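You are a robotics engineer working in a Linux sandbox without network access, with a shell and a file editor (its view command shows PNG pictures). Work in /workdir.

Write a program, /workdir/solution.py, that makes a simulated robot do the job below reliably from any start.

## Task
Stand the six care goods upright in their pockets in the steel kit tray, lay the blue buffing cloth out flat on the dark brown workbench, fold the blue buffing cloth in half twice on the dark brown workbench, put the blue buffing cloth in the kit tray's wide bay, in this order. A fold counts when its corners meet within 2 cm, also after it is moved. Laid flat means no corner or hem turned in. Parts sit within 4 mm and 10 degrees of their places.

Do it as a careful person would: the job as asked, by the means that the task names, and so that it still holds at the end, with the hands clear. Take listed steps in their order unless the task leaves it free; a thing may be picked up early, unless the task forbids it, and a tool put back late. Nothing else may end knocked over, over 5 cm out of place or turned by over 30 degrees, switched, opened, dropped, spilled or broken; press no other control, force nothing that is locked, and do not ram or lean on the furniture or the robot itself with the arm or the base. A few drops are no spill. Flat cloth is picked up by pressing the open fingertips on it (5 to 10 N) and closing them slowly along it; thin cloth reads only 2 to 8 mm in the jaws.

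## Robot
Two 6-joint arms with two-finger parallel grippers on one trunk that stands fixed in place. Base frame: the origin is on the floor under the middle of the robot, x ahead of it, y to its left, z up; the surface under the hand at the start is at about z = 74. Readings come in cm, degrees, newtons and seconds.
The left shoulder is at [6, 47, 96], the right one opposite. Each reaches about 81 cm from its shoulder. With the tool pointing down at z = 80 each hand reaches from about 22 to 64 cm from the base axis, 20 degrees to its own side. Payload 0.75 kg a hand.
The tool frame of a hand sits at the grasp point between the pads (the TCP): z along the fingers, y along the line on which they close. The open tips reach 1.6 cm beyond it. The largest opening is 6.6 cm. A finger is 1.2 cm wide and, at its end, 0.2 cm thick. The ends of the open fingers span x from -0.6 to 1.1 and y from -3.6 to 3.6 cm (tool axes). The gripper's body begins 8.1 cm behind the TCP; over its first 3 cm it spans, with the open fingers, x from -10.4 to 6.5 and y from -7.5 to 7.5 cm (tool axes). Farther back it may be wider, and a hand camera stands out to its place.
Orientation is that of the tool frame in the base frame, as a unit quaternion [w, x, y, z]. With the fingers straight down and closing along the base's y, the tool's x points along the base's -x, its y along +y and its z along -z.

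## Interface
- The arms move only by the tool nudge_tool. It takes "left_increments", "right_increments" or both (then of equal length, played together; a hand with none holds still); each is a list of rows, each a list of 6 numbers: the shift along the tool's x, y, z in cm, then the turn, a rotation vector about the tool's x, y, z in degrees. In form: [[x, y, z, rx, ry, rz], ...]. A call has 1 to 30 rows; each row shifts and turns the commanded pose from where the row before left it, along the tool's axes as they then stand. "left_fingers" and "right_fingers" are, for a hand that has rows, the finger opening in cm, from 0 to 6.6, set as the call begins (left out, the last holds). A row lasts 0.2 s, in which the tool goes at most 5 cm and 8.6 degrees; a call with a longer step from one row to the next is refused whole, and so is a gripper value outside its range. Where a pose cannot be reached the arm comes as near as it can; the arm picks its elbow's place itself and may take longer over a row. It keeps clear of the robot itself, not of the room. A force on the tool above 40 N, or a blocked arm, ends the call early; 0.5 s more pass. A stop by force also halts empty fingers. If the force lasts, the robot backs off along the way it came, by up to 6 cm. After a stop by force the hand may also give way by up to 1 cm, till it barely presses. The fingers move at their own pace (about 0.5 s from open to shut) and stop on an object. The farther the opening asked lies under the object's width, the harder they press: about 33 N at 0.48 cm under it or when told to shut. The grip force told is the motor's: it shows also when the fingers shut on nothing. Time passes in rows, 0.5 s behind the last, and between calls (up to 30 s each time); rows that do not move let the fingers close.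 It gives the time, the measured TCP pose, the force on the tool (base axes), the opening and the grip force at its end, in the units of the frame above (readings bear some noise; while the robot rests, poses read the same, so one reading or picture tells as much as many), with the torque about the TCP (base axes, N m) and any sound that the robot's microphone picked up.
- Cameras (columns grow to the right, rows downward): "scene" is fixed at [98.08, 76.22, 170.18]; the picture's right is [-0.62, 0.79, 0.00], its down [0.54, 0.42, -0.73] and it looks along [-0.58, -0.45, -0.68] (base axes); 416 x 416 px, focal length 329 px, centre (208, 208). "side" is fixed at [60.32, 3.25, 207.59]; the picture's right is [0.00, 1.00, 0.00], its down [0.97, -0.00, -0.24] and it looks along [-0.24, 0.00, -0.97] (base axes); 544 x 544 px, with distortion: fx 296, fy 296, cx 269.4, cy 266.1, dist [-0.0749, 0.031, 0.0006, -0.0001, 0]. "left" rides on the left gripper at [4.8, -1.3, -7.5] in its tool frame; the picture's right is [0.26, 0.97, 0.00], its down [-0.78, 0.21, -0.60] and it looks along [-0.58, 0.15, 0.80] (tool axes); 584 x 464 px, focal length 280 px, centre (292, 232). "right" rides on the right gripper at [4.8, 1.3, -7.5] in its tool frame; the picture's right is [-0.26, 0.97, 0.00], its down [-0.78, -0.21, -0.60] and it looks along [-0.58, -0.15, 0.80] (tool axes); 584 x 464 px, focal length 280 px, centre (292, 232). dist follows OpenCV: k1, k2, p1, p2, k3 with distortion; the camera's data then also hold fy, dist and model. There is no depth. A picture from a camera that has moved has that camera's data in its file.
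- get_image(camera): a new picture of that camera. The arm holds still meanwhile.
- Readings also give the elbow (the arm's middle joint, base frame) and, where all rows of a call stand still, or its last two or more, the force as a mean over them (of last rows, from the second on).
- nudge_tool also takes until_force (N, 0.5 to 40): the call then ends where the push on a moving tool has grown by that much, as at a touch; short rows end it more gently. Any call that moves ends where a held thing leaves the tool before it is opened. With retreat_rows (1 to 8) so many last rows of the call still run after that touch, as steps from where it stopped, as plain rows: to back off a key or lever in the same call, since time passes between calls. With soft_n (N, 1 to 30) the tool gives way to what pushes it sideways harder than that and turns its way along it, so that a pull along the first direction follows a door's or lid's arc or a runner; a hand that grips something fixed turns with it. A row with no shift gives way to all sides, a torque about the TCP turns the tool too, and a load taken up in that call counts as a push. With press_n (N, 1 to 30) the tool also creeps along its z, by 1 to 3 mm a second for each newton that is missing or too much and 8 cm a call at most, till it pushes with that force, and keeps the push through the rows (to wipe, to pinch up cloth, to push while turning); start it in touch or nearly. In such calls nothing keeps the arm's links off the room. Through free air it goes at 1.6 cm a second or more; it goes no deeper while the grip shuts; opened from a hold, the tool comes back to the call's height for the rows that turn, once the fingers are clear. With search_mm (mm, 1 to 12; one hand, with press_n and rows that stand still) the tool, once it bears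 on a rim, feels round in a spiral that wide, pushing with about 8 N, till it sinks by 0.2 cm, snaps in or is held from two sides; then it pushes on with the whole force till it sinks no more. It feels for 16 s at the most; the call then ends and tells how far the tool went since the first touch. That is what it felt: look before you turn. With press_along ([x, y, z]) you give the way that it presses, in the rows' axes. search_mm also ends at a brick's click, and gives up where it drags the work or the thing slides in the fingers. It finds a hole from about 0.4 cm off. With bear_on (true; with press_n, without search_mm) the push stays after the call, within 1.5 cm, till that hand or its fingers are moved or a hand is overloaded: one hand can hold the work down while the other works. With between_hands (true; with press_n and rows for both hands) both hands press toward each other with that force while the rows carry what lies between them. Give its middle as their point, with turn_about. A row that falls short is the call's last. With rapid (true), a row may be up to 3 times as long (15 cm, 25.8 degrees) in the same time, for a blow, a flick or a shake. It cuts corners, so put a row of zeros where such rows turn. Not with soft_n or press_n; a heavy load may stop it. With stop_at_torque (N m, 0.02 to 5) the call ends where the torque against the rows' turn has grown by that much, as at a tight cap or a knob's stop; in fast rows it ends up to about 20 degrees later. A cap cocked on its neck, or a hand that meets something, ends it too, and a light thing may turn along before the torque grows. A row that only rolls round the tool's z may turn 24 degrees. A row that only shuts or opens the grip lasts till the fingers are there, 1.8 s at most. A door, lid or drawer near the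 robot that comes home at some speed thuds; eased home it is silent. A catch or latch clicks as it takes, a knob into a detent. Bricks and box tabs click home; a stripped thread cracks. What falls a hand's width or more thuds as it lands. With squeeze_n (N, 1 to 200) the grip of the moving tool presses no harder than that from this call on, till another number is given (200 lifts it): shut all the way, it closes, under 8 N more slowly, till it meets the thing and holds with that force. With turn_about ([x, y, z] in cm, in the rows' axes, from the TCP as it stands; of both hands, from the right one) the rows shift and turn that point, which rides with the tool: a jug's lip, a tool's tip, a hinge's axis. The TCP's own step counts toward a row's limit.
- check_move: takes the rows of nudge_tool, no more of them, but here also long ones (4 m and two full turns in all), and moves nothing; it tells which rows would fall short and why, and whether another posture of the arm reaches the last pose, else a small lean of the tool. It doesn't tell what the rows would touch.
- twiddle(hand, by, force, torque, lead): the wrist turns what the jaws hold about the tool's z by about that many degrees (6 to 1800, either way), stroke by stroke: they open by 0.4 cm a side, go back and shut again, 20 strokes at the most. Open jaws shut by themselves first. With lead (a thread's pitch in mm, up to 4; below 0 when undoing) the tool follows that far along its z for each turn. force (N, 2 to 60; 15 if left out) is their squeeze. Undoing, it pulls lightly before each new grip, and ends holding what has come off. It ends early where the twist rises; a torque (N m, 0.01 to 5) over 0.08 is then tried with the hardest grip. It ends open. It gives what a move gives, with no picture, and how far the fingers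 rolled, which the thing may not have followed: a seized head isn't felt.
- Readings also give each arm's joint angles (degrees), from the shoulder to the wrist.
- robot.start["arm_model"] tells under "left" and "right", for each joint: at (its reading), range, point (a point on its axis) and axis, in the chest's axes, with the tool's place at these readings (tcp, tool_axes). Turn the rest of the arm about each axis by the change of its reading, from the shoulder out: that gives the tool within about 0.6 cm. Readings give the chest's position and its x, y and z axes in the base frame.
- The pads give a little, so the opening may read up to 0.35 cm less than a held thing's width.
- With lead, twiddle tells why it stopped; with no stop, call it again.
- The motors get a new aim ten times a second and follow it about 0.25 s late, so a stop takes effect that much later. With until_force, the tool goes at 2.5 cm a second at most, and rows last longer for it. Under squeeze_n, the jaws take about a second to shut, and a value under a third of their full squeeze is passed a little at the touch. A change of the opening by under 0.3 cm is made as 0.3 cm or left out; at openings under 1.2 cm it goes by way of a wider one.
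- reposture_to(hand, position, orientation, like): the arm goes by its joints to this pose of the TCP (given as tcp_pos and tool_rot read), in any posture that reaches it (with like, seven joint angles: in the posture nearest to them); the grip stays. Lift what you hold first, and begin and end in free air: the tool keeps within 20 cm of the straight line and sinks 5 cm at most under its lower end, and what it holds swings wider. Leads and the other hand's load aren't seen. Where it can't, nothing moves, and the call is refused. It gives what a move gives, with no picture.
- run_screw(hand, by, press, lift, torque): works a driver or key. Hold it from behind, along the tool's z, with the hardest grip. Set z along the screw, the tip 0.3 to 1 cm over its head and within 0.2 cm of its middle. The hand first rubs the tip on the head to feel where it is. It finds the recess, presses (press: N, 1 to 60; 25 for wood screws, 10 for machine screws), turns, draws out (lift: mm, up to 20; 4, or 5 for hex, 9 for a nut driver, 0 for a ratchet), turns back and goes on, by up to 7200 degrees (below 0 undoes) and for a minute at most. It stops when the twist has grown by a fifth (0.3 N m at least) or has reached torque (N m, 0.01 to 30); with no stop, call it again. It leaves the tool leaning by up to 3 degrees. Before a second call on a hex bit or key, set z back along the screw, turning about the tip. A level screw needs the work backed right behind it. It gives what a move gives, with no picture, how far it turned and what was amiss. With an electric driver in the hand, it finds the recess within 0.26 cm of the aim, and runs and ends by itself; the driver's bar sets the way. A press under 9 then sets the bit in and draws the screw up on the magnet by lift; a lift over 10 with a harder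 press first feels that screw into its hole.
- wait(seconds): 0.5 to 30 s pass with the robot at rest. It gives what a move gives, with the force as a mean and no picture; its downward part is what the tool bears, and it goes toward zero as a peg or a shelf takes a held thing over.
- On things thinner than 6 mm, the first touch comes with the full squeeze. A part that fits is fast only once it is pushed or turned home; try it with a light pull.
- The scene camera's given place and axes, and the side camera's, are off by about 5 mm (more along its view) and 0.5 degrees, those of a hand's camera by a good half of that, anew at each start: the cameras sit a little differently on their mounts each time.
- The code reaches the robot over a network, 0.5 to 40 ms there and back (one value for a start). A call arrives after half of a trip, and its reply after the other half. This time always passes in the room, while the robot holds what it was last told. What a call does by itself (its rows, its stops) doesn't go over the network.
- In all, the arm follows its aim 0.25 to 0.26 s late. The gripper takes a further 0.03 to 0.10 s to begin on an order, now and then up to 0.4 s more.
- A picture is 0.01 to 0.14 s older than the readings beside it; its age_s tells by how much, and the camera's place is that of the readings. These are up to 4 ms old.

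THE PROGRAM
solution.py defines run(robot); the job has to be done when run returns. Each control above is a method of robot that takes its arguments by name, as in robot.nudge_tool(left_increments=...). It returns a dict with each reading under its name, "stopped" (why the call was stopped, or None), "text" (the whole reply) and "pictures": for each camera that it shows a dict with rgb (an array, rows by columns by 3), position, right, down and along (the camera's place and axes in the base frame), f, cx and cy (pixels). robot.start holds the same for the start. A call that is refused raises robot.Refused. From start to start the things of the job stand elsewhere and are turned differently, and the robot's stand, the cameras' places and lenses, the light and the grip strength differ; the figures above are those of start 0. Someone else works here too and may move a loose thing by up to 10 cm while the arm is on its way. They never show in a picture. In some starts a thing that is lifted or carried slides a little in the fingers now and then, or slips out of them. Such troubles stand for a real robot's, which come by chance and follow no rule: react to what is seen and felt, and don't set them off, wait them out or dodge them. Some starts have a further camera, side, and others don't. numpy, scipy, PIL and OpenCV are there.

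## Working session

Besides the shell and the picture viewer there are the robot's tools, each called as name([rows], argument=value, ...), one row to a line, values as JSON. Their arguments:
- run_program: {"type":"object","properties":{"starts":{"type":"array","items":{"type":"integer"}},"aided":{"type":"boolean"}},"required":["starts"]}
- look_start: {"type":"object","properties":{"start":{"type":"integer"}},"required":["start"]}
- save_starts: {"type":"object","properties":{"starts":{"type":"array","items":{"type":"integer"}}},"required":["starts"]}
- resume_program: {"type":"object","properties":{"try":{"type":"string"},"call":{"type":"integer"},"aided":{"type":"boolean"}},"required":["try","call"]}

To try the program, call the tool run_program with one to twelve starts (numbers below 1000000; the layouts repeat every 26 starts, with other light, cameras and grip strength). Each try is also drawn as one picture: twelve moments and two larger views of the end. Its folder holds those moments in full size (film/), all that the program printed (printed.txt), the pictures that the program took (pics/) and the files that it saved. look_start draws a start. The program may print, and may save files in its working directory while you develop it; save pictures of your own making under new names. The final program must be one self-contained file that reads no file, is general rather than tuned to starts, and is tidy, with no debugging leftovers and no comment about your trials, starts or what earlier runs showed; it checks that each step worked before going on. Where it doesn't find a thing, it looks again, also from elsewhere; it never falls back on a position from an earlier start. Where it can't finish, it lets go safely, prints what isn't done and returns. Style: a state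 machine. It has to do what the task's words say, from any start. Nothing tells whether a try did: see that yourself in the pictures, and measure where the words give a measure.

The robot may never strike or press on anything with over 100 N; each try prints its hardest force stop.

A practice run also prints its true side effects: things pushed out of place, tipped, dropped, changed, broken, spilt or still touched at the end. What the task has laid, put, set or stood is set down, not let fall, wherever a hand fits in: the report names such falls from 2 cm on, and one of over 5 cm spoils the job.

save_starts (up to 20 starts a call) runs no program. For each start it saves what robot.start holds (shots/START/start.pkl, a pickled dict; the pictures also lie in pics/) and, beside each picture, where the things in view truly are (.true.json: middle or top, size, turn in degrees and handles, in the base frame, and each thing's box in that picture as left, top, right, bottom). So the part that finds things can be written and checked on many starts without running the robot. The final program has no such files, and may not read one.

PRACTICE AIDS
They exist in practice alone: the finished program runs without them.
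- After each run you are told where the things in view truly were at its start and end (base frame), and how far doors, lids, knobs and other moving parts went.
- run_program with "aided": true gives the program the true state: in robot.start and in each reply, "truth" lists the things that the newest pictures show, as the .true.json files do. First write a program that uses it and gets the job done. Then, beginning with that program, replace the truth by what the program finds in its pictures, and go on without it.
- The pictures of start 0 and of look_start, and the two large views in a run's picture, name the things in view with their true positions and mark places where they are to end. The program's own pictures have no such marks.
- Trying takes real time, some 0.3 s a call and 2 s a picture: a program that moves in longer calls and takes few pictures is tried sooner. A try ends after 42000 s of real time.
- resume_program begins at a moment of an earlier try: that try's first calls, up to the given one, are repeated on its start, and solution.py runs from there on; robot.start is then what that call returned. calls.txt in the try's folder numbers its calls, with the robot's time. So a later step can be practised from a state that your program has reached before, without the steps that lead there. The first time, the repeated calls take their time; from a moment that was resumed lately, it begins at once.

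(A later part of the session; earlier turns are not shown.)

```bash
cd /workdir && cat src/dev2.py exp/cx.py exp/d3.py exp/d6.py exp/d8.py && cat look.sh mk.sh
```

```text
import pickle, time
LOG=[]; OUT=open('out.txt','w'); T0=time.time()
np.set_printoptions(linewidth=200,suppress=True,precision=2)
class Spy:
    def __init__(s,r): s.r=r; s.start=r.start; s.Refused=r.Refused; s.clock=r.start.get('clock',0); s.truth=r.start.get('truth'); s.n=0; s.last=r.start; SPY.append(s)
    def __getattr__(s,name):
        def call(**k):
            try: r=getattr(s.r,name)(**k)
            except s.Refused as e: P('REFUSED',name,str(e)[:200]); s.n+=1; raise
            s.n+=1; s.clock=r.get('clock',s.clock); s.truth=r.get('truth',s.truth)
            if 'clock' in r: s.last=r
            extra={k:v for k,v in r.items() if k not in ('text','pictures','truth','stopped','clock','chest position','chest axes') and not k.startswith(('left_','right_')) and 'joints allow' not in k}
            if extra and name!='get_image': P('EXTRA',name,str(extra)[:400])
            if r.get('stopped'): P('STOPPED',name,r['stopped'])
            return r
        return call
SPY=[]
def P(*a): print('[%d %.0fs]'%(SPY[0].n,SPY[0].clock),*a,file=OUT,flush=True)
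def true(name): return [t for t in (SPY[0].truth or []) if name in t['name']]
_look=Body.look
def look(self,arm):
    v=_look(self,arm); v.n=SPY[0].n
    LOG.append(dict(n=SPY[0].n,side=arm.side,q=arm.q.copy(),pose=(v.pose.p,v.pose.R),mount=(arm.mount.p,arm.mount.R),opening=arm.opening,truth=SPY[0].truth,errors=arm.errors.copy(),tint=v.bench_tint))
    return v
Body.look=look
STOPS=[]
_send=Body.send
def send(self,rows,fingers=None,**o):
    b={a:a.q.copy() for a in rows}; _send(self,rows,fingers,**o)
    for a in rows: STOPS.append(dict(n=SPY[0].n,side=a.side,before=b[a],q=a.q.copy(),goal=a.goal.copy(),aim=a.aim.copy(),drift=a.drift.copy(),loads=a.loads(a.q),give=a.give.copy(),rows=len(rows[a]),force=a.force.copy()))
Body.send=send
def dump(**k): pickle.dump(dict(log=LOG,stops=STOPS,start={a:b for a,b in SPY[0].start.items() if a!='pictures'},**k),open('log.pkl','wb'))
class Saver(pickle.Pickler):
    def persistent_id(s,o):
        if isinstance(o,type) and globals().get(o.__name__) is o and o.__module__==Pose.__module__: return ('cls',o.__name__)
        if isinstance(o,Spy): return ('robot',)
        if isinstance(o,Kind): return ('kind',o.name)
class Loader(pickle.Unpickler):
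    def persistent_load(s,p): return globals()[p[1]] if p[0]=='cls' else SPY[0] if p[0]=='robot' else KINDS[p[1]]
def mark(r): return [r['clock']]+list(r['left_tcp_pos'])+list(r['right_tcp_pos'])
def keep(job,state):
    """checkpoint before a state"""
    with open('ck_%d.pkl'%SPY[0].n,'wb') as f:
        pickle.dump(dict(n=SPY[0].n,mark=mark(SPY[0].last),state=state),f)
        j=copy.copy(job); j.grain=None; j.calibration=None
        if j.blank is not None:
            j.blank=copy.copy(j.blank)
            for k in ('smooth','shade','tint','tint_bounds'): setattr(j.blank,k,None)
            j.blank.likenesses={}
        Saver(f).dump(j)
def revive():
    import glob
    m=np.array(mark(SPY[0].start)); best=[]
    for f in glob.glob('/workdir/ck/*.pkl')+glob.glob('/workdir/runs/*/ck_*.pkl'):
        h=pickle.load(open(f,'rb')); d=np.abs(np.array(h['mark'])-m); best.append((d[0]*0.05+d[1:].sum(),f))
    d,f=min(best,key=lambda b:(round(b[0],2),[-ord(c) for c in b[1]]))
    if d>1.0: f=BASE
    with open(f,'rb') as fh:
        h=pickle.load(fh); job=Loader(fh).load()
    SPY[0].n=h['n']; P('REVIVED',f,'%.2f'%d,h['state'])
    if 'clock' in SPY[0].start: job.body.note(SPY[0].start)
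    if d>1.0:
        SPY[0].n=CALL
        for arm in job.body.arms: job.body.synchronise(arm)
    return job,h['state']
BASE=CALL=None
KEEP=set()
def drive(job,state):
    while state:
        if state.__name__ in KEEP: keep(job,state.__name__)
        try: state=state()
        except Trouble as trouble: state=job.recover(state,trouble)
def main(robot):
    if 'arm_model' in robot.start:
        job=Job(robot); drive(job,job.wake)
    else:
        job,state=revive(); drive(job,getattr(job,state))
def run(robot):
    robot=Spy(robot)
    try: main(robot)
    except Exception:
        import traceback; P(traceback.format_exc()); print('EXC')
    P('real',time.time()-T0)
    dump()
# cloth experiment helpers (truth guided)
FINGERTIP = vec(0.35, 0, TIP)
def tip_pose(point, R): return Pose(point - R @ FINGERTIP, R)
def tip(arm): return arm.tool.apply(FINGERTIP)
def gtip(arm): return arm.tool_at(arm.goal).apply(FINGERTIP)
def holding(arm, point, yaw, least=0):
    out = heading(point - arm.shoulder)
    for lean in np.arange(least, 80, 1.0):
        pose = tip_pose(point, pointing_down(yaw, lean, out))
        reach = pose.apply(arm.model.wrist) - arm.shoulder
        if norm(reach) < 54: break
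    return pose
def softness(arm):
    J=arm.model.jacobian(arm.goal)[1][2]
    return float((J**2*vec(0.16,0.16,0.19,0.5,0.5,0.5)).sum()*0.573)
class X:
    def __init__(s,job):
        s.job=job; s.b=job.body; s.L,s.R=job.left,job.right; s.yaw={}
        s.b.picture('side'); t=true('steel kit tray')[0]
        s.T=Pose(job.world.tray.p-vec(*t['centre'][:2],0),np.eye(3)); P('gauge',s.T.p)
    def cloth(s,tag='',cams=('side',)):
        for c in cams: s.b.picture(c)
        t=true('blue')[0]; c=s.T.apply(np.array(t['own_corners']))
        P(tag,'open',t['lies_open'],'top',t['top_z'],c.round(1).tolist(),'sides',[round(norm(c[i]-c[i-1]),1) for i in (1,2,3,0)],'diag',round(norm(c[0]-c[2]),1),round(norm(c[1]-c[3]),1))
        s.t=t; return c
    def pinch_pose(s,arm,point,closing,free=0,quiet=False):
        best=None
        for d in sorted(range(-free,free+1,10),key=abs):
            for side in (90,-90):
                yaw=closing+d+side; out=heading(point-arm.shoulder)
                for lean in range(0,50,4):
                    lean*=np.sign(np.cos(np.radians(yaw-out)))
                    pose=tip_pose(point,pointing_down(yaw,lean)); q=arm.joints_for(pose,np.zeros(6))
                    if q is not None and q[2]>28 and q[1]<67 and arm.joints_for(pose.shifted(8*UP),q) is not None:
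                        cost=abs(lean)+abs(d)/2+abs(wrap(yaw-out))/10
                        if best is None or cost<best[0]: best=(cost,pose,q,yaw,lean)
                        break
        s.yaw[arm]=best[3]
        if not quiet: P('  pinch pose',arm.side,point,'yaw',round(best[3]),'lean',best[4])
        return best[1:3]
    def pinch(s,what,opening=3.5,force=8.0,squeeze=60,look=True):
        """what: {arm:(point,closing,free)}"""
        b=s.b; poses={}
        for arm,(point,closing,free) in what.items():
            pose,q=s.pinch_pose(arm,vec(*point[:2],BENCH),closing,free); poses[arm]=pose
            b.rise(arm,80); b.travel(arm,arm.joints_for(pose.shifted(8*UP),q),81,opening)
        b.move_both({a:[p.shifted(1.5*UP)] for a,p in poses.items()},2.0)
        b.settle(list(poses),0.3)
        soft={a:softness(a) for a in poses}; depth={a:force*soft[a]-0.2 for a in poses}
        b.move_both({a:[p.shifted(-depth[a]*UP)] for a,p in poses.items()},0.5,free=False)
        for k in range(2):
            if all(abs(a.force[2]-force)<3 for a in poses): break
            P('  adjust',[(a.side,a.force[2],round(soft[a],3),tip(a)[2].round(2)) for a in poses])
            for a in poses: depth[a]+=(force-a.force[2])*soft[a]*0.8*(abs(a.force[2]-force)>2)
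            b.move_both({a:[p.shifted(-depth[a]*UP)] for a,p in poses.items()},0.5,free=False)
        for a in poses:
            P('  pressed',a.side,tip(a),a.force)
            if look: b.look(a)
        b.send({a:[[0.0]*6] for a in poses},0.0,squeeze_n=squeeze)
        for a in poses: P('  shut',a.side,tip(a),a.force,a.opening,a.grip)
        b.move_both({a:[p.shifted(2.5*UP)] for a,p in poses.items()},0.8,free=False)
        for a in poses:
            P('  lifted',a.side,tip(a),a.force,a.opening,a.grip)
            if look: b.look(a)
    def go(s,paths,step=3.0,yaws=None,least=0,free=False):
        """paths: {arm:[tip points]}"""
        poses={}
        n=None
        for arm,pts in paths.items():
            pts=[gtip(arm)]+[np.array(p,float) for p in pts]; y0=s.yaw[arm]; y1=(yaws or {}).get(arm,y0); y1=y0+wrap(y1-y0)
            fine=[a+(b-a)*t for a,b in zip(pts,pts[1:]) for t in ((0.34,0.67,1) if len(pts)<5 else (1,))]
            poses[arm]=[holding(arm,p,y0+(y1-y0)*(i+1)/len(fine),least) for i,p in enumerate(fine)]; s.yaw[arm]=y1
        s.b.move_both(poses,step,free=free)
        P('  at',*[(a.side,tip(a).round(1).tolist(),(tip(a)-gtip(a)).round(1).tolist(),a.force.tolist(),a.opening,a.grip) for a in paths])
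    def drop(s,arms,opening=3.0,up=8):
        s.b.fingers(arms,opening)
        s.b.move_both({a:[a.tool_at(a.goal).shifted(up*UP)] for a in arms},2.0,free=False)
    def overview(s,arm,point,d=(34,38,42,46)):
        s.b.rise(arm); s.b.travel(arm,next(arm.viewpoints(vec(*point[:2],BENCH),d)),fingers=OPEN); return s.b.look(arm)
def trial(x,what,opening=4.0,force=8.0,squeeze=60,roll=0.0,steps=None,look=False,tag=''):
    b=x.b; poses={}
    for arm,(point,closing) in what.items():
        pose,q=x.pinch_pose(arm,vec(*point[:2],BENCH),closing,0,quiet=True)
        poses[arm]=tip_pose(vec(*point[:2],BENCH),pose.R@turn((roll,0,0)))
        if norm(arm.tool.p-pose.p)>14 or norm(turn_of(arm.tool.R@pose.R.T))>40: b.travel(arm,arm.joints_for(pose.shifted(5*UP),q),78,opening)
    b.move_both({a:[p.shifted(3*UP),p.shifted(1.0*UP)] for a,p in poses.items()},2.5,fingers=opening)
    b.move_both({a:[p.shifted(-(force*softness(a)*0.8-0.2)*UP)] for a,p in poses.items()},0.5,free=False)
    info={a:'F %.0f z %.2f roll %.1f M %.2f'%(a.force[2],tip(a)[2],np.degrees(a.tool.R[2,1]),np.array(SPY[0].last[a.side+'_moment'])@a.tool.R[:,0]) for a in poses}
    if look:
        for a in poses: b.look(a)
    t0=SPY[0].clock
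    try:
        for o in steps or [0.0]: b.send({a:[[0.0]*6] for a in poses},o,squeeze_n=squeeze)
    except Slip as e: P('slip in closing',str(e)[:60])
    for a in poses: info[a]+=' shut %.2f/%.0f in %.1fs'%(a.opening,a.grip,SPY[0].clock-t0)
    try: b.move_both({a:[p.shifted(2.5*UP)] for a,p in poses.items()},1.0,free=False)
    except Slip as e: P('slip',str(e)[:40])
    for a in poses:
        n=b.look(a).n if look else 0
        P('TRIAL',tag,'o',opening,a.side,info[a],'lifted %.2f/%.0f'%(a.opening,a.grip),n)
    try: b.move_both({a:[p.shifted(0.8*UP)] for a,p in poses.items()},1.5,free=False)
    except Slip as e: P('slip',str(e)[:40])
    b.send({a:[[0.0]*6] for a in poses},opening)
    b.move_both({a:[p.shifted(3*UP)] for a,p in poses.items()},2.5,free=False)
def main(robot):
    job,state=revive(); experiment(job)
def drag_lay(x,yc,w,far,near,h,step=2.0):
    L,R=x.L,x.R
    x.go({L:[(far,yc+w/2,74+h+3)],R:[(far,yc-w/2,74+h+3)]}); x.b.wait(1.0)
    path=[(far+(near-far)*t,75.2+(h+1.8)*(1-t)) for t in np.linspace(0,1,8)[1:]]
    e=[0]*(len(path)-2)+[0.4,0.8]
    x.go({L:[(a,yc+w/2-k,z) for (a,z),k in zip(path,e)],R:[(a,yc-w/2+k,z) for (a,z),k in zip(path,e)]},step)
def sides(c):
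    far=sorted(sorted(c,key=lambda p:-p[0])[:2],key=lambda p:-p[1]); near=sorted(sorted(c,key=lambda p:p[0])[:2],key=lambda p:-p[1])
    v=unit((far[0]-far[1])*vec(1,1,0)); return far,near,np.cross(v,UP),v
def stretch(x,yc,w,z=106,xx=45):
    L,R=x.L,x.R
    for k in range(8):
        x.go({L:[(xx,yc+w/2,z)],R:[(xx,yc-w/2,z)]})
        lag=w-(tip(L)[1]-tip(R)[1])
        if lag>0.7: return w-lag
        w+=1.5
    return w
def arc(a,b,height,end=75.4,n=9):
    return [vec(*(a[:2]+(b[:2]-a[:2])*t),a[2]+(end-a[2])*t+height*np.sin(np.pi*t)**0.8) for t in np.linspace(0,1,n+1)[1:-1]]+[vec(*b[:2],end)]
def watch_drop(x,arms,opening=3.0):
    x.b.fingers(arms,opening)
    for up in (0,2,3,4):
        if up: x.b.move_both({a:[a.tool_at(a.goal).shifted(up*UP)] for a in arms},1.5,free=False)
        for a in arms: x.b.look(a)
        x.cloth('drop+%d'%up)
def first(x):
    L,R=x.L,x.R
    c=x.cloth('start'); m=x.T.apply(x.t['centre'])
    inside=lambda i,d=1.6: c[i]+d*unit((m-c[i])*vec(1,1,0))
    x.pinch({L:(inside(3),heading(m-c[3])+90,40),R:(inside(1),heading(m-c[1])+90,40)},look=False)
    x.go({L:[gtip(L)+12*UP,(42,10,102)],R:[gtip(R)+12*UP,(42,-20,102)]},yaws={L:-90,R:90})
def variant():
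    L=open('/workdir/variants.txt').read().strip().split('\n'); open('/workdir/variants.txt','w').write('\n'.join(L[1:]+L[:1])); P('VARIANT',L[0]); return eval('dict(%s)'%L[0])
def press(x,poses,opening,force=7):
    b=x.b
    for arm,pose in poses.items():
        if norm(arm.tool.p-pose.p)>14 or norm(turn_of(arm.tool.R@pose.R.T))>40:
            b.rise(arm,80); b.travel(arm,arm.joints_for(pose.shifted(6*UP),np.zeros(6)),79,opening)
    b.move_both({a:[p.shifted(3*UP),p.shifted(1.0*UP)] for a,p in poses.items()},2.5,fingers=opening)
    b.settle(list(poses),0.25)
    b.move_both({a:[p.shifted(-(force*softness(a)*0.8-0.2)*UP)] for a,p in poses.items()},0.5,free=False)
    P('  pressed',*[(a.side,tip(a).round(1).tolist(),a.force.tolist()) for a in poses])
def gather(x,shifts,opening,steps=(0.0,),**o):
    """close while shifting"""
    b=x.b; start={a:a.tool_at(a.goal) for a in shifts}; before=opening
    for s in steps:
        t0=SPY[0].clock; n=max(1,int(round((before-s)/0.8)))
        j={a:a.line([start[a].shifted(sh*(1-s/opening))],1,n) for a,sh in shifts.items()}
        try: b.send({a:a.rows_along(p) for a,p in j.items()},s,**o)
        except Slip as e: P('slip',str(e)[:60])
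        P('  closing',s,'%.1fs'%(SPY[0].clock-t0),*[(a.side,a.opening,a.grip,a.force.tolist()) for a in shifts]); before=s
def state_of(x,arms,tag):
    P('  '+tag,*[(a.side,tip(a).round(1).tolist(),a.force.tolist(),a.opening,a.grip) for a in arms])
def cloth_likeness(view):
    tint=view.tint-view.bench_tint.astype(np.float32); blueness=tint[...,1]-tint[...,0]
    return np.clip(np.minimum((blueness+0.3*tint[...,2]-0.42)/0.3,(blueness-0.12)/0.1)+0.5,0,1)
def see_corner(view,guess,out,z=BENCH+0.1,r=5):
    ch=Chart(guess[:2]-r,guess[:2]+r,0.08); px=view.project(ch.points(z))
    m=cv2.morphologyEx(((sample(cloth_likeness(view),px)>0.5)&view.shows(px)).astype(np.uint8),cv2.MORPH_OPEN,np.ones((3,3),np.uint8))
    n,lab,st,_=cv2.connectedComponentsWithStats(m); pts=ch.xy[lab==1+st[1:,4].argmax()]
    return vec(*pts[(pts@out[:2]).argmax()],BENCH)
def peek(x,what,back=4.5,up=5,z=BENCH+0.1):
    """what {arm:(corner,outward,yaw)}"""
    b=x.b; res={}; poses={}
    for a,(c,out,yaw) in what.items():
        for lean in range(0,50,4):
            pose=tip_pose(vec(*c[:2],BENCH+up)+back*direction(yaw)*(1-lean/60),pointing_down(yaw,lean,heading(c-a.shoulder))); q=a.joints_for(pose,np.zeros(6))
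            if q is not None and q[2]>24: break
        b.rise(a,79); b.travel(a,q,78,OPEN)
    for a,(c,out,yaw) in what.items():
        res[a]=see_corner(b.look(a),c,out,z); P('  corner',a.side,res[a],'vs truth',res[a]-c)
    return res
np.set_printoptions(legacy='1.25')
BASE='/workdir/runs/035_start1/ck_349.pkl'; CALL=349
def result(x,tag):
    c=x.cloth(tag); P('RESULT',tag,np.sort([norm(c[i]-c[j]) for i in range(4) for j in range(i)]).round(1)); return c
def overview(x,arm,p,d=(26,30)):
    for q in itertools.islice(arm.viewpoints(on_bench(p),d),0,1):
        x.b.travel(arm,q,fingers=OPEN); x.b.look(arm)
class Carry2(Carry):
    """stations: origin xyz, heading of the lay, pitch; holds have .across .depth"""
    def tips(s,st):
        n=direction(st[3]); t=direction(st[3]+90); down=np.cos(np.radians(st[4]))*n-np.sin(np.radians(st[4]))*UP
        return [st[:3]+h.across*t+h.depth*down for h in s.holds]
    def poses(s,st):
        return [reaching(h.arm,tip,about_z(st[3]-s.psi)@h.level) for h,tip in zip(s.holds,s.tips(st))]
    def stages(self, stations, step):
        fine = [stations[0] if self.station is None else self.station]
        for end in stations:
            change = np.abs(end - fine[-1])
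            fine += list(np.linspace(fine[-1], end, int(max(norm(change[:3]), change[3] / 3) / step) + 2)[1:])
        return [self.poses(station) for station in fine[1:]]
def experiment(job):
    x=X(job); L,R=x.L,x.R; b=x.b; w=job.world; w.to_cloth=distance_chart(w.bare&False); H=Hands(b); k=variant()
    for a in (L,R): b.rise(a,82)
    b.send({a:[[0.0]*6] for a in (L,R)},4.0,squeeze_n=200)
    c=x.cloth('half')+vec(0,0.3,0); B,A=on_bench((c[0]+c[3])/2),on_bench((c[1]+c[2])/2); t=unit(B-A); n=np.cross(t,UP); S=A+19*n
    h=Hold(L,A+2*n,-t,0,k.get('roll',10),-90,15); j=Hold(R,S-2*n+2.2*t,-t,35,0,-90,25)
    for q,sg in ((h,1),(j,-1)): q.level=turn(17*np.cross(sg*n,UP))@q.level
    h.across,h.depth,j.across,j.depth=-2,0.4,-17+k.get('slack',0.3),2.2
    C=Carry2([h,j]); C.psi=heading(t); length=29.2; half=length/2
    E=vec(*k.get('E',(29,6)),0); psi=k.get('psi',0); n=direction(psi); low,back,brush,bulge=[k.get(*a) for a in (('low',1.2),('back',0.3),('brush',2.0),('bulge',0.5))]
    at=lambda d,z:vec(*(E+d*n)[:2],BENCH+z,psi,90)
    st=[vec(*(A+t)[:2],BENCH+7,C.psi,45),vec(*(A+8*t)[:2],BENCH+length*0.7,C.psi,70),at(2,length+2.5),at(-2,length+2.5),at(1.5+brush,length-1.5),at(half+2+brush,half-1)]
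    ok=C.passable(w,st); P('passable',ok,h.cost(w),j.cost(w),arms_apart({L:h.joints,R:j.joints}))
    if not ok: return
    H.approach(C.holds)
    for q in C.holds: H.take(q); b.look(q.arm)
    H.carry(C,st[:4]); b.wait(1.0); x.cloth('hang',('side','scene')); P('lag',norm(np.subtract(*C.tips(C.station)))-norm(tip(L)-tip(R)),L.opening,R.opening); b.look(L); b.look(R)
    H.carry(C,st[4:],2.0); c=x.cloth('half way',('side','scene'))+vec(0,0.3,0); b.look(L); b.look(R)
    E2=(c[0]+c[3])/2; far=(C.station[:3]-E2)@n; top=C.station[2]-BENCH; way=[]; side=(C.station[:3]-E2)@direction(psi+90); P('far',far,'side',side)
    for f in np.linspace(0,1,7)[1:]:
        d=(1-f)*(1-bulge)+bulge*(1-np.sin(f*np.pi/2)); z=(1-f)*(1-bulge)+bulge*np.cos(f*np.pi/2)
        way.append(vec(*(E2+(back+d*(far-back))*n+side*(1-f)*direction(psi+90))[:2],BENCH+low+z*(top-low),psi,90*(1-f)))
    H.carry(C,way,1.6); b.settle(C.arms,0.3,2); P('  tips',*[(tip(a)-gtip(a)).round(1).tolist() for a in C.arms]); result(x,'down'); b.look(L); b.look(R)
    C.station=C.station+vec(*(-9.5*direction(psi+90)),0,0); h.across+=9.5; j.across+=9.5
    H.let_go(C,2.0); c=result(x,'two'); b.park(R); overview(x,L,C.station[:3]+n*half/2,(26,30,34)); keep(job,'quarter')
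class Hold2(Hold):
    def __init__(s,arm,point,yaw,level,tilt=0,spread=4.0,force=8,travel=0.0,toward=None,top=0.0):
        s.arm,s.point,s.spread,s.force,s.travel,s.level,s.askew=arm,on_bench(point)+top*UP,spread,force,travel,level,0
        s.upright=pointing_down(yaw); ahead=direction(yaw); s.outward=toward if toward is not None else ahead
        axis=np.cross(ahead*np.sign(ahead@(s.point-arm.shoulder)),UP)
        s.lean=max(tilt,lean_needed(arm,s.point,s.upright,axis,58.0)); s.R=turn(s.lean*axis)@s.upright
        s.lands=s.ends=0; s.joints=arm.joints_for(s.tool(0),np.zeros(6))
    def tool(s,at=0,opening=0):
        edge=vec(0.5*np.sign(-s.R[2,0])*min(1.0,abs(s.R[2,0])/0.15),0,0)
        return Pose(s.point+at*s.outward-s.R@(FINGERTIP+edge)+0.2*UP,s.R)
    def pressing(s,at=0):
        q=s.arm.joints_for(s.tool(at),s.joints); return q-0.46*s.force*JOINT_SOFTNESS*(UP@s.arm.model.jacobian(q)[1][:3])
def take2(b,h,steps):
    arm=h.arm; b.move(arm,[h.tool().shifted(0.9*UP)],2.0,h.spread); b.settle([arm],0.2)
    b.follow({arm:list(np.linspace(arm.goal,h.pressing(),5)[1:])},free=False); P('  pressed',arm.side,(arm.tool.p-h.tool().p).round(1).tolist(),arm.force[2]); b.look(arm); before=h.spread
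    for s in steps:
        b.follow({arm:[h.pressing(h.travel*(1-v/h.spread)) for v in np.linspace(before,s,max(2,int(before-s)+1))[1:]]},s,free=False); before=s
    P('  shut',(arm.tool.p-h.tool().p).round(1).tolist(),arm.opening,arm.grip)
    b.move(arm,[h.tool(h.travel).shifted(2*UP)],1.0,0.0,free=False); P('  lifted',arm.opening,arm.grip)
def holds(w,L,R,A,S,t,n,D):
    d=unit(-t-n); lv=lambda sg,f:turn(17*np.cross(sg*n,UP))@pointing_down(heading(-t)+f)
    hs=[(c,h) for f in (0,180) for ti in (0,15,25) for h in [Hold2(L,A-D*d,heading(d)+f,lv(1,-90),ti,6.6,5)] for c in [h.cost(w)] if c<1e9]
    js=[(c,h) for y in range(0,360,20) for ti in (0,15,25) for h in [Hold2(R,S-2*n+2.2*t,heading(t)+y,lv(-1,-90),ti)] for c in [h.cost(w)] if c<1e9]
    return sorted([(a+g+max(4-ap,0),i,k,h,j) for i,(a,h) in enumerate(hs) for k,(g,j) in enumerate(js) for ap in [arms_apart({L:h.joints,R:j.joints})] if ap>2])
def experiment(job):
    x=X(job); L,R=x.L,x.R; b=x.b; w=job.world; w.to_cloth=distance_chart(w.bare&False); H=Hands(b); k=variant()
    for a in (L,R): b.rise(a,82)
    b.send({a:[[0.0]*6] for a in (L,R)},OPEN,squeeze_n=200)
    c=x.cloth('half')+vec(0,0.3,0); B,A=on_bench((c[0]+c[3])/2),on_bench((c[1]+c[2])/2); t=unit(B-A); n=np.cross(t,UP); S=A+19*n; D=k.get('D',1.6)
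    A=A+vec(0,0.2,0)
    for cost,_,_,h,j in holds(w,L,R,A,S,t,n,D):
        h.across,h.depth,j.across,j.depth=-1.2,1.2,-17+k.get('slack',0.5),2.2
        C=Carry2([h,j]); C.psi=heading(t); length=29.2; half=length/2
        E=vec(*k.get('E',(29,6)),0); psi=k.get('psi',0); nn=direction(psi); low,back,brush,bulge=[k.get(*a) for a in (('low',1.2),('back',0.0),('brush',2.0),('bulge',0.5))]
        at=lambda d,z:vec(*(E+d*nn)[:2],BENCH+z,psi,90)
        st=[vec(*(A+t)[:2],BENCH+7,C.psi,45),vec(*(A+8*t)[:2],BENCH+length*0.7,C.psi,70),at(2,length+2.5),at(-2,length+2.5),at(1.5+brush,length-1.5),at(half+2+brush,half-1)]
        ok=C.passable(w,st); P('passable',ok,round(cost,1),h.lean,j.lean,h.joints.round(),j.joints.round())
        if ok: break
    if OFF: return
    n=nn; H.approach(C.holds)
    take2(b,h,(0.0,)); b.look(L); take2(b,j,(3,2,0))
    H.carry(C,st[:4]); b.wait(1.0); x.cloth('hang',('side','scene')); P('lag',norm(np.subtract(*C.tips(C.station)))-norm(tip(L)-tip(R)),L.opening,R.opening)
    H.carry(C,st[4:],2.0); c=x.cloth('half way',('side','scene'))+vec(0,0.3,0); b.look(L); b.look(R)
    E2=(c[0]+c[3])/2; far=(C.station[:3]-E2)@n; top=C.station[2]-BENCH; way=[]; side=(C.station[:3]-E2)@direction(psi+90); P('far',far,'side',side)
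    for f in np.linspace(0,1,7)[1:]:
        d=(1-f)*(1-bulge)+bulge*(1-np.sin(f*np.pi/2)); z=(1-f)*(1-bulge)+bulge*np.cos(f*np.pi/2)
        way.append(vec(*(E2+(back+d*(far-back))*n+side*(1-f)*direction(psi+90))[:2],BENCH+low+z*(top-low),psi,90*(1-f)))
    H.carry(C,way,1.6); b.settle(C.arms,0.3,2); P('  tips',*[tip(a).round(1).tolist() for a in C.arms]); result(x,'down'); b.look(L)
    C.station=C.station+vec(*(-9.5*direction(psi+90)),0,0); h.across+=9.5; j.across+=9.5
    H.let_go(C,3.0); c=result(x,'two'); b.park(R); overview(x,L,C.station[:3]+n*half/2,(26,30,34)); keep(job,'quarter')
OFF=False
np.set_printoptions(legacy='1.25')
BASE='/workdir/runs/014_start1/ck_277.pkl'; CALL=345
def wide(b,h,o1=2.6,up=0.9,sq=200):
    a=h.arm; still={a:[[0.0]*6]}
    b.move(a,[h.tool().shifted(3*UP),h.tool().shifted(1.2*UP)],2.5,h.spread); b.settle([a],0.2)
    b.follow({a:list(np.linspace(a.goal,h.pressing(),5)[1:])},free=False); F=a.force[2]; before=a.tool.p-h.tool().p
    b.send(still,o1,squeeze_n=200); b.move(a,[h.tool().shifted(up*UP)],1.0,free=False); b.send(still,0.0,squeeze_n=sq)
    shut=a.opening; after=a.tool.p-h.tool().p
    b.move(a,[h.tool().shifted(3*UP)],1.0,0.0,free=False); P('PINCH',h.spread,h.force,'F',F,before.round(1),after.round(1),'shut',shut,'lifted',a.opening,a.grip)
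def path(b,a,R0,points,step=2.5):
    b.move(a,[reaching(a,p,R0) for p in points],step,free=False)
def experiment(job):
    x=X(job); L,R=x.L,x.R; b=x.b; k=variant(); b.park(L)
    c=x.cloth('strip')+vec(0,0.3,0); A,B=on_bench((c[0]+c[1])/2),on_bench((c[2]+c[3])/2); v=unit(B-A); u=np.cross(v,UP)
    M=(A+B)/2-k.get('inset',6)*u+k.get('off',0)*v; h=Hold2(R,M,heading(u),None,0,k.get('o',6.6),k.get('F',6))
    b.rise(R,80); b.travel(R,R.joints_for(h.tool().shifted(5*UP),h.joints),79,h.spread)
    wide(b,h,k.get('o1',2.6),k.get('up',0.9)); b.look(R)
    hang=k.get('hang',18.0); d=-v; S=M+k.get('from',6)*v
    path(b,R,h.upright,[M+10*UP,M+(hang+3)*UP,S+(hang+3)*UP]); b.wait(1.0); c=x.cloth('hang'); P('ALONG z',(c[:,2]-c[:,2].min()).round(1)); b.look(R)
    drop=k.get('drop',0); run=k.get('run',20); low=k.get('low',1.2)
    path(b,R,h.upright,[S+(hang-drop)*UP+0.7*d],1.5)
    path(b,R,h.upright,[S+f*run*d+((1-f)*(hang-drop)+f*low)*UP for f in (0.25,0.5,0.75,1)],1.8); result(x,'down')
    b.send({R:[[0.0]*6]},3.0,squeeze_n=200); E=S+run*d; path(b,R,h.upright,[E+4*UP+d,E+12*UP+2*d],1.5); c=result(x,'two'); P('ALONG',((c-c.mean(0))@v).round(1),'ACROSS',((c-c.mean(0))@u).round(1)); overview(x,R,E-9*d,(26,30,34)); keep(job,'quarter')
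#!/bin/bash
# look.sh run n cols scale : key log lines + last n pictures of all cameras but side
d=$(ls -d runs/${1}_start*); grep -E "${G:-VARIANT|RESULT|ALONG| open [0-9]|Error|Trouble|Slip|STOPPED|lifted|PINCH}" $d/out.txt | sed 's/ sides.*//' | cut -c1-170
python3 mont.py v/a.jpg ${3:-3} ${4:-0.6} $(ls $d/pics/*.png | grep -v side | sort -t/ -k4 -V | tail -${2:-6})
#!/bin/bash
cat "$@" > solution.py; python3 -c "import ast;ast.parse(open('solution.py').read())"
```

```bash
cd /workdir && cat src/a_base.py src/b_cam.py
```

```text
import collections
import copy
import functools
import itertools

import cv2
import numpy as np
from scipy import ndimage, optimize, spatial
from scipy.spatial.transform import Rotation

UP = np.array([0.0, 0.0, 1.0])
BENCH = 74.0
TIP = 1.6
OPEN = 6.6


# ---------------------------------------------------------------- geometry

def vec(*values):
    return np.array(values, float)


def unit(v):
    v = np.asarray(v, float)
    return v / max(np.linalg.norm(v), 1e-9)


def norm(v):
    return float(np.linalg.norm(v))


def wrap(angle, period=360.0):
    return (angle + period / 2) % period - period / 2


def heading(v):
    return float(np.degrees(np.arctan2(v[1], v[0])))


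def direction(angle):
    return vec(np.cos(np.radians(angle)), np.sin(np.radians(angle)), 0.0)


def turn(rotvec):
    """Rotation matrix of a rotation vector in degrees."""
    return cv2.Rodrigues(np.radians(np.asarray(rotvec, float)).reshape(3, 1))[0]


def turn_of(matrix):
    """Rotation vector in degrees of a rotation matrix."""
    return Rotation.from_matrix(matrix).as_rotvec(degrees=True)


def about_z(angle):
    return turn([0.0, 0.0, angle])


def from_quaternion(q):
    return Rotation.from_quat([q[1], q[2], q[3], q[0]]).as_matrix()


def to_quaternion(matrix):
    x, y, z, w = Rotation.from_matrix(matrix).as_quat()
    return [float(w), float(x), float(y), float(z)]


def pointing_down(yaw, lean=0.0, lean_to=None):
    """Tool axes with the camera facing `yaw`, the fingers leaning by `lean` toward heading `lean_to`."""
    toward = direction(yaw if lean_to is None else lean_to)
    return turn(lean * np.cross(toward, UP)) @ about_z(yaw) @ np.diag([-1.0, 1.0, -1.0])


class Pose:
    """A rigid frame: position p and axes R (columns)."""

    def __init__(self, p, R):
        self.p = np.array(p, float)
        self.R = np.array(R, float)

    def __matmul__(self, other):
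        return Pose(self.p + self.R @ other.p, self.R @ other.R)

    def inverse(self):
        return Pose(-self.R.T @ self.p, self.R.T)

    def apply(self, points):
        return np.asarray(points, float) @ self.R.T + self.p

    def local(self, points):
        return (np.asarray(points, float) - self.p) @ self.R

    def shifted(self, shift):
        return Pose(self.p + shift, self.R)

    def moved(self, twist):
        """Shifted by twist[:3] and turned about its origin by twist[3:], in the base's axes."""
        return Pose(self.p + twist[:3], turn(twist[3:]) @ self.R)

    def twist_to(self, other):
        return np.concatenate([other.p - self.p, turn_of(other.R @ self.R.T)])

    def toward(self, other, share):
        return self.moved(share * self.twist_to(other))


class Kinematics:
    """One arm's six joints, from the model that the robot gives."""

    def __init__(self, model, chest):
        used = [i for i, axis in enumerate(model["axis"]) if norm(axis) > 0.5]
        self.used = used
        self.at = np.array(model["at"])[used]
        self.limits = np.array(model["range"])[used]
        self.points = chest.apply(np.array(model["point"])[used])
        self.axes = np.array([unit(chest.R @ model["axis"][i]) for i in used])
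        tool_axes = Rotation.from_matrix(np.array(model["tool_axes"]).T).as_matrix()
        self.tool = chest @ Pose(model["tcp"], tool_axes)
        self.shoulder = self.points[1]
        wrist = self.points[4] + self.axes[4] * ((self.points[5] - self.points[4]) @ self.axes[4])
        self.wrist = self.tool.local(wrist)
        self.upper, self.fore = self.points[2] - self.shoulder, wrist - self.points[2]

    def chain(self, q):
        """The tool's pose and each joint's point and axis at joint angles q."""
        R, p = np.eye(3), np.zeros(3)
        points, axes = np.empty((6, 3)), np.empty((6, 3))
        for i in range(6):
            points[i], axes[i] = R @ self.points[i] + p, R @ self.axes[i]
            step = turn(axes[i] * (q[i] - self.at[i]))
            R, p = step @ R, step @ (p - points[i]) + points[i]
        return Pose(p, R) @ self.tool, points, axes

    def forward(self, q):
        return self.chain(q)[0]

    def jacobian(self, q):
        """The tool's pose, and its shift (cm) and turn (degrees) for a degree of each joint."""
        tool, points, axes = self.chain(q)
        return tool, np.vstack([np.radians(np.cross(axes, tool.p - points)).T, axes.T])

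    def inverse(self, pose, seed):
        """Joint angles near `seed` that reach `pose`, or None."""
        q = np.array(seed, float)
        for _ in range(40):
            tool, jacobian = self.jacobian(q)
            miss = tool.twist_to(pose)
            if np.abs(miss).max() < 0.002:
                return q
            step = np.linalg.solve(jacobian.T @ jacobian + 1e-5 * np.eye(6), jacobian.T @ miss)
            q += step * min(1.0, 25.0 / np.abs(step).max())
        return None

    def posture(self, wrists):
        """The first three joints' angles, with the elbow up, for places of the wrist."""
        reach = wrists - self.shoulder
        upper, fore, length = norm(self.upper), norm(self.fore), np.linalg.norm(reach, axis=-1)
        climb = lambda v: np.degrees(np.arctan2(v[2], v[:2] @ unit(self.fore[:2])))
        angle = lambda cosine: np.degrees(np.arccos(np.clip(cosine, -1, 1)))
        swing = wrap(np.degrees(np.arctan2(reach[..., 1], reach[..., 0])) - heading(self.fore))
        rise = 90 - angle(reach[..., 2] / length)
        at_shoulder = angle((upper ** 2 + length ** 2 - fore ** 2) / (2 * upper * length))
        bend = angle((length ** 2 - upper ** 2 - fore ** 2) / (2 * upper * fore))
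        return self.at[:3] + np.stack([swing * np.sign(self.axes[0][2]), climb(self.upper) - rise - at_shoulder,
                                       bend - climb(self.upper) + climb(self.fore)], -1)

    def solve(self, pose, seed):
        """Joint angles for `pose` with the elbow up and the wrist bent down, the roll nearest to the seed's."""
        reach = pose.apply(self.wrist) - self.shoulder
        if not 12 < norm(reach) < norm(self.upper) + norm(self.fore) - 0.05:
            return None
        q = np.append(self.posture(pose.apply(self.wrist)), self.at[3:])
        q[3] = 0.0
        _, _, axes = self.chain(q)
        forward = axes[3] * np.sign(axes[3] @ reach)
        under = np.cross(axes[2], forward)
        fingers = pose.R[:, 2]
        q[3] = np.degrees(np.arctan2(fingers @ np.cross(axes[3], under), fingers @ under))
        q[4] = np.degrees(np.arccos(np.clip(fingers @ forward, -1, 1)))
        tool, _, axes = self.chain(q)
        q[5] = seed[5] + wrap(q[5] + turn_of(pose.R @ tool.R.T) @ axes[5] - seed[5])
        return self.inverse(pose, q)


# ---------------------------------------------------------------- pictures

# Ranges of log(red / green), log(blue / green) and log brightness, each relative to the bench.
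COLOURS = {"bench": ((-0.09, 0.09), (-0.09, 0.08), (-0.7, 0.55)),
           "red": ((0.55, 9), (-0.4, 0.3), (-9, 9)),
           "yellow": ((0.0, 0.45), (-9, -0.6), (-9, 9)),
           "green": ((-9, -0.27), (-0.8, -0.12), (-9, 9)),
           "pink": ((0.18, 0.55), (0.06, 0.4), (-9, 9)),
           "orange": ((0.31, 0.62), (-0.7, -0.22), (-9, 9)),
           "wood": ((0.08, 0.34), (-0.62, -0.22), (-9, 9)),
           "cream": ((-0.11, 0.1), (-0.32, -0.07), (0.3, 9)),
           "white": ((-0.18, 0.1), (-0.07, 0.16), (0.15, 9)),
           "blue": ((-9, -0.15), (0.14, 9), (-9, 9))}


class View:
    """A picture with its camera's pose (x right, y down, z along) and lens."""

    def __init__(self, picture):
        self.rgb = np.ascontiguousarray(picture["rgb"][:, :, :3], np.uint8)
        axes = np.column_stack([picture["right"], picture["down"], picture["along"]])
        self.pose = Pose(picture["position"], Rotation.from_matrix(axes).as_matrix())
        self.focal = vec(picture["f"], picture.get("fy", picture["f"]))
        self.centre = vec(picture["cx"], picture["cy"]) - 0.5
        self.dist = np.array(picture["dist"], float) if "dist" in picture else None
        self.size = vec(self.rgb.shape[1], self.rgb.shape[0])
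        self.hidden = np.zeros(self.rgb.shape[:2], np.uint8)
        self.smooth = cv2.GaussianBlur(self.rgb.astype(np.float32), (0, 0), 0.7) + 8
        self.shade = np.log(self.smooth.mean(2))
        red, green, blue = cv2.split(np.log(self.smooth))
        self.tint = np.dstack([red - green, blue - green, self.shade])
        clipped = 0.3 * np.clip((self.smooth - 245) / 12, 0, 1) * (self.smooth.min(2, keepdims=True) < 220)
        self.tint_bounds = [self.tint - np.dstack([clipped[..., 1], clipped[..., 1], 0 * self.shade]),
                            self.tint + np.dstack([clipped[..., 0], clipped[..., 2], 0 * self.shade])]
        self.bench_tint = vec(0.06, -0.02, 4.15)
        self.likenesses = {}
        self.blockers = []

    def likeness(self, colour):
        """How much each pixel looks like a colour, from 0 to 1."""
        if colour not in self.likenesses:
            low, high = (np.array(COLOURS[colour]).T + self.bench_tint).astype(np.float32)
            least, most = self.tint_bounds
            inside = np.minimum(most - low, high - least) / np.float32((0.08, 0.08, 0.3))
            self.likenesses[colour] = np.clip(inside.min(2) + 0.5, 0, 1)
        return self.likenesses[colour]

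    def measure_bench(self):
        """The bench's tint in this picture, or None if little of it shows."""
        pixels = self.project(Chart((30, -25), (58, 25), 1.0).points(BENCH))
        tints = sample(self.tint, pixels)[self.shows(pixels)]
        tints = tints[(np.abs(tints - vec(0.06, -0.02, 4.15)) < (0.17, 0.17, 0.7)).all(1)]
        return np.median(tints, axis=0) if len(tints) > 200 else None

    def pixels(self, local):
        """Pixels of points given in the camera's frame."""
        flat = local[..., :2] / np.maximum(local[..., 2:], 0.2)
        if self.dist is not None:
            k1, k2, p1, p2, k3 = self.dist
            flat = np.clip(flat, -1.5, 1.5)
            x, y = flat[..., 0], flat[..., 1]
            r2 = x * x + y * y
            gain = 1 + r2 * (k1 + r2 * (k2 + r2 * k3))
            flat = np.stack([x * gain + 2 * p1 * x * y + p2 * (r2 + 2 * x * x),
                             y * gain + 2 * p2 * x * y + p1 * (r2 + 2 * y * y)], -1)
        return np.clip(flat * self.focal + self.centre, -2e4, 2e4)

    def project(self, points):
        return self.pixels(self.pose.local(points))

    def rays(self, pixels):
        flat = (np.asarray(pixels, float).reshape(-1, 2) - self.centre) / self.focal
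        if self.dist is not None:
            flat = cv2.undistortPoints(flat[:, None], np.eye(3), self.dist)[:, 0]
        return np.column_stack([flat, np.ones(len(flat))]) @ self.pose.R.T

    def on_level(self, pixels, z):
        """Where the pixels' rays meet the level plane at height z."""
        rays = self.rays(pixels)
        return self.pose.p + rays * ((z - self.pose.p[2]) / np.minimum(rays[:, 2], -1e-3))[:, None]

    def frames(self, pixels, margin=2):
        return ((pixels >= margin) & (pixels <= self.size - 1 - margin)).all(-1)

    def shows(self, pixels, margin=2):
        """Which pixels lie in the picture and behind nothing that is known to be in the way."""
        index = np.clip(np.round(pixels), 0, self.size - 1).astype(int)
        return self.frames(pixels, margin) & (self.hidden[index[..., 1], index[..., 0]] == 0)

    def outline(self, points, grow=0):
        """Mask of the convex hull of the points."""
        mask = np.zeros(self.rgb.shape[:2], np.uint8)
        local = self.pose.local(points)
        if (local[:, 2] > 0.2).any():
            hull = cv2.convexHull(np.round(self.pixels(local)).astype(np.int32))
            cv2.fillConvexPoly(mask, hull, 1)
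            if grow:
                cv2.polylines(mask, [hull], True, 1, 2 * grow)
        return mask

    def hide(self, points, grow=3):
        """Note a convex body that stands in the way."""
        self.hidden = self.hidden | self.outline(points, grow)
        self.blockers = self.blockers + [spatial.ConvexHull(points).equations]

    def covered(self, points):
        """Which points lie behind one of the bodies that are known to be in the way."""
        covered = np.zeros(len(points), bool)
        for faces in self.blockers:
            outside = faces[:, :3] @ self.pose.p + faces[:, 3]
            rate = (points - self.pose.p) @ faces[:, :3].T + 1e-9
            enters = np.where(rate < 0, -outside / rate, 0).max(1)
            covered |= enters < np.where(rate > 0, -outside / rate, 1).min(1).clip(None, 1)
        return covered

    def normals(self, points, tangents, outward):
        """Pixels of edge points, and the edges' unit normals in the picture on the side of `outward`."""
        pixels = self.project(points)
        along = self.project(points + 0.05 * tangents) - pixels
        normals = np.column_stack([-along[:, 1], along[:, 0]])
        side = ((self.project(points + 0.05 * outward) - pixels) * normals).sum(1)
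        return pixels, normals * (np.sign(side) / (np.linalg.norm(normals, axis=1) + 1e-9))[:, None]


class Chart:
    """A level raster in some frame: columns along its x, rows along its y."""

    def __init__(self, low, high, cell, frame=None):
        self.low, self.cell = np.array(low, float), cell
        self.frame = frame or Pose(np.zeros(3), np.eye(3))
        self.xy = np.stack(np.meshgrid(np.arange(low[0], high[0], cell), np.arange(low[1], high[1], cell)), -1)
        self.shape = self.xy.shape[:2]

    def points(self, z):
        return self.frame.apply(np.dstack([self.xy, np.full(self.shape, z)]))

    def cells(self, points):
        return (np.asarray(points, float)[..., :2] - self.low) / self.cell

    def places(self, cells):
        return self.low + np.asarray(cells, float) * self.cell

    def polygon(self, points):
        mask = np.zeros(self.shape, np.uint8)
        return cv2.fillPoly(mask, [np.round(self.cells(points) * 16).astype(np.int32)], 1, shift=4)


def sample(image, pixels):
    """Values of an image at an array of pixels, interpolated."""
    pixels = np.asarray(pixels, np.float32)
    grid = pixels.reshape(-1, pixels.shape[-2], 2)
    values = cv2.remap(image, grid, None, cv2.INTER_LINEAR, borderMode=cv2.BORDER_CONSTANT)
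    return values.reshape(pixels.shape[:-1] + image.shape[2:])


def profiles(image, pixels, normals, reach):
    """Values across edges at half-pixel steps, averaged a little along them."""
    steps = np.arange(-reach, reach + 0.01, 0.5)
    across = pixels[:, None] + steps[None, :, None] * normals[:, None]
    along = normals[:, None, ::-1] * vec(1, -1)
    return steps, sum(sample(image, across + k * along) for k in (-1, 0, 1)) / 3


def peaks(steps, strength, least, ample, weights=None):
    """For each row, the offset of its clearest peak near the middle, and whether it has one."""
    inner = strength[:, 1:-1]
    is_peak = (inner >= strength[:, :-2]) & (inner > strength[:, 2:]) & (inner > least)
    score = np.where(is_peak, np.minimum(inner, ample) * np.exp(-0.5 * (steps[1:-1] / steps[-1]) ** 2), 0)
    around = np.clip(score.argmax(1)[:, None] + 1 + np.arange(-3, 4), 0, len(steps) - 1)
    share = np.take_along_axis(np.maximum(strength if weights is None else weights, 0), around, 1) ** 2
    return (share * steps[around]).sum(1) / (share.sum(1) + 1e-12), score.max(1) > 0


def robust_fit(misses, start, sureness, rounds=4):
    """Minimise misses(x), scaled to unit noise, under a prior of zero mean and information `sureness`.

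    Returns x, the misses at x and the information that they carry."""
    x = np.array(start, float)
    for _ in range(rounds):
        miss = misses(x)
        slope = np.column_stack([(misses(x + step) - miss) / 0.01 for step in 0.01 * np.eye(len(x))])
        weighted = slope.T / (1 + miss ** 2)
        information = weighted @ slope
        x -= np.linalg.solve(information + sureness, weighted @ miss + sureness @ x)
    return x, misses(x), information


def spread(*deviations):
    """Information matrix of independent errors."""
    return np.diag(1.0 / np.array(deviations, float) ** 2)
```

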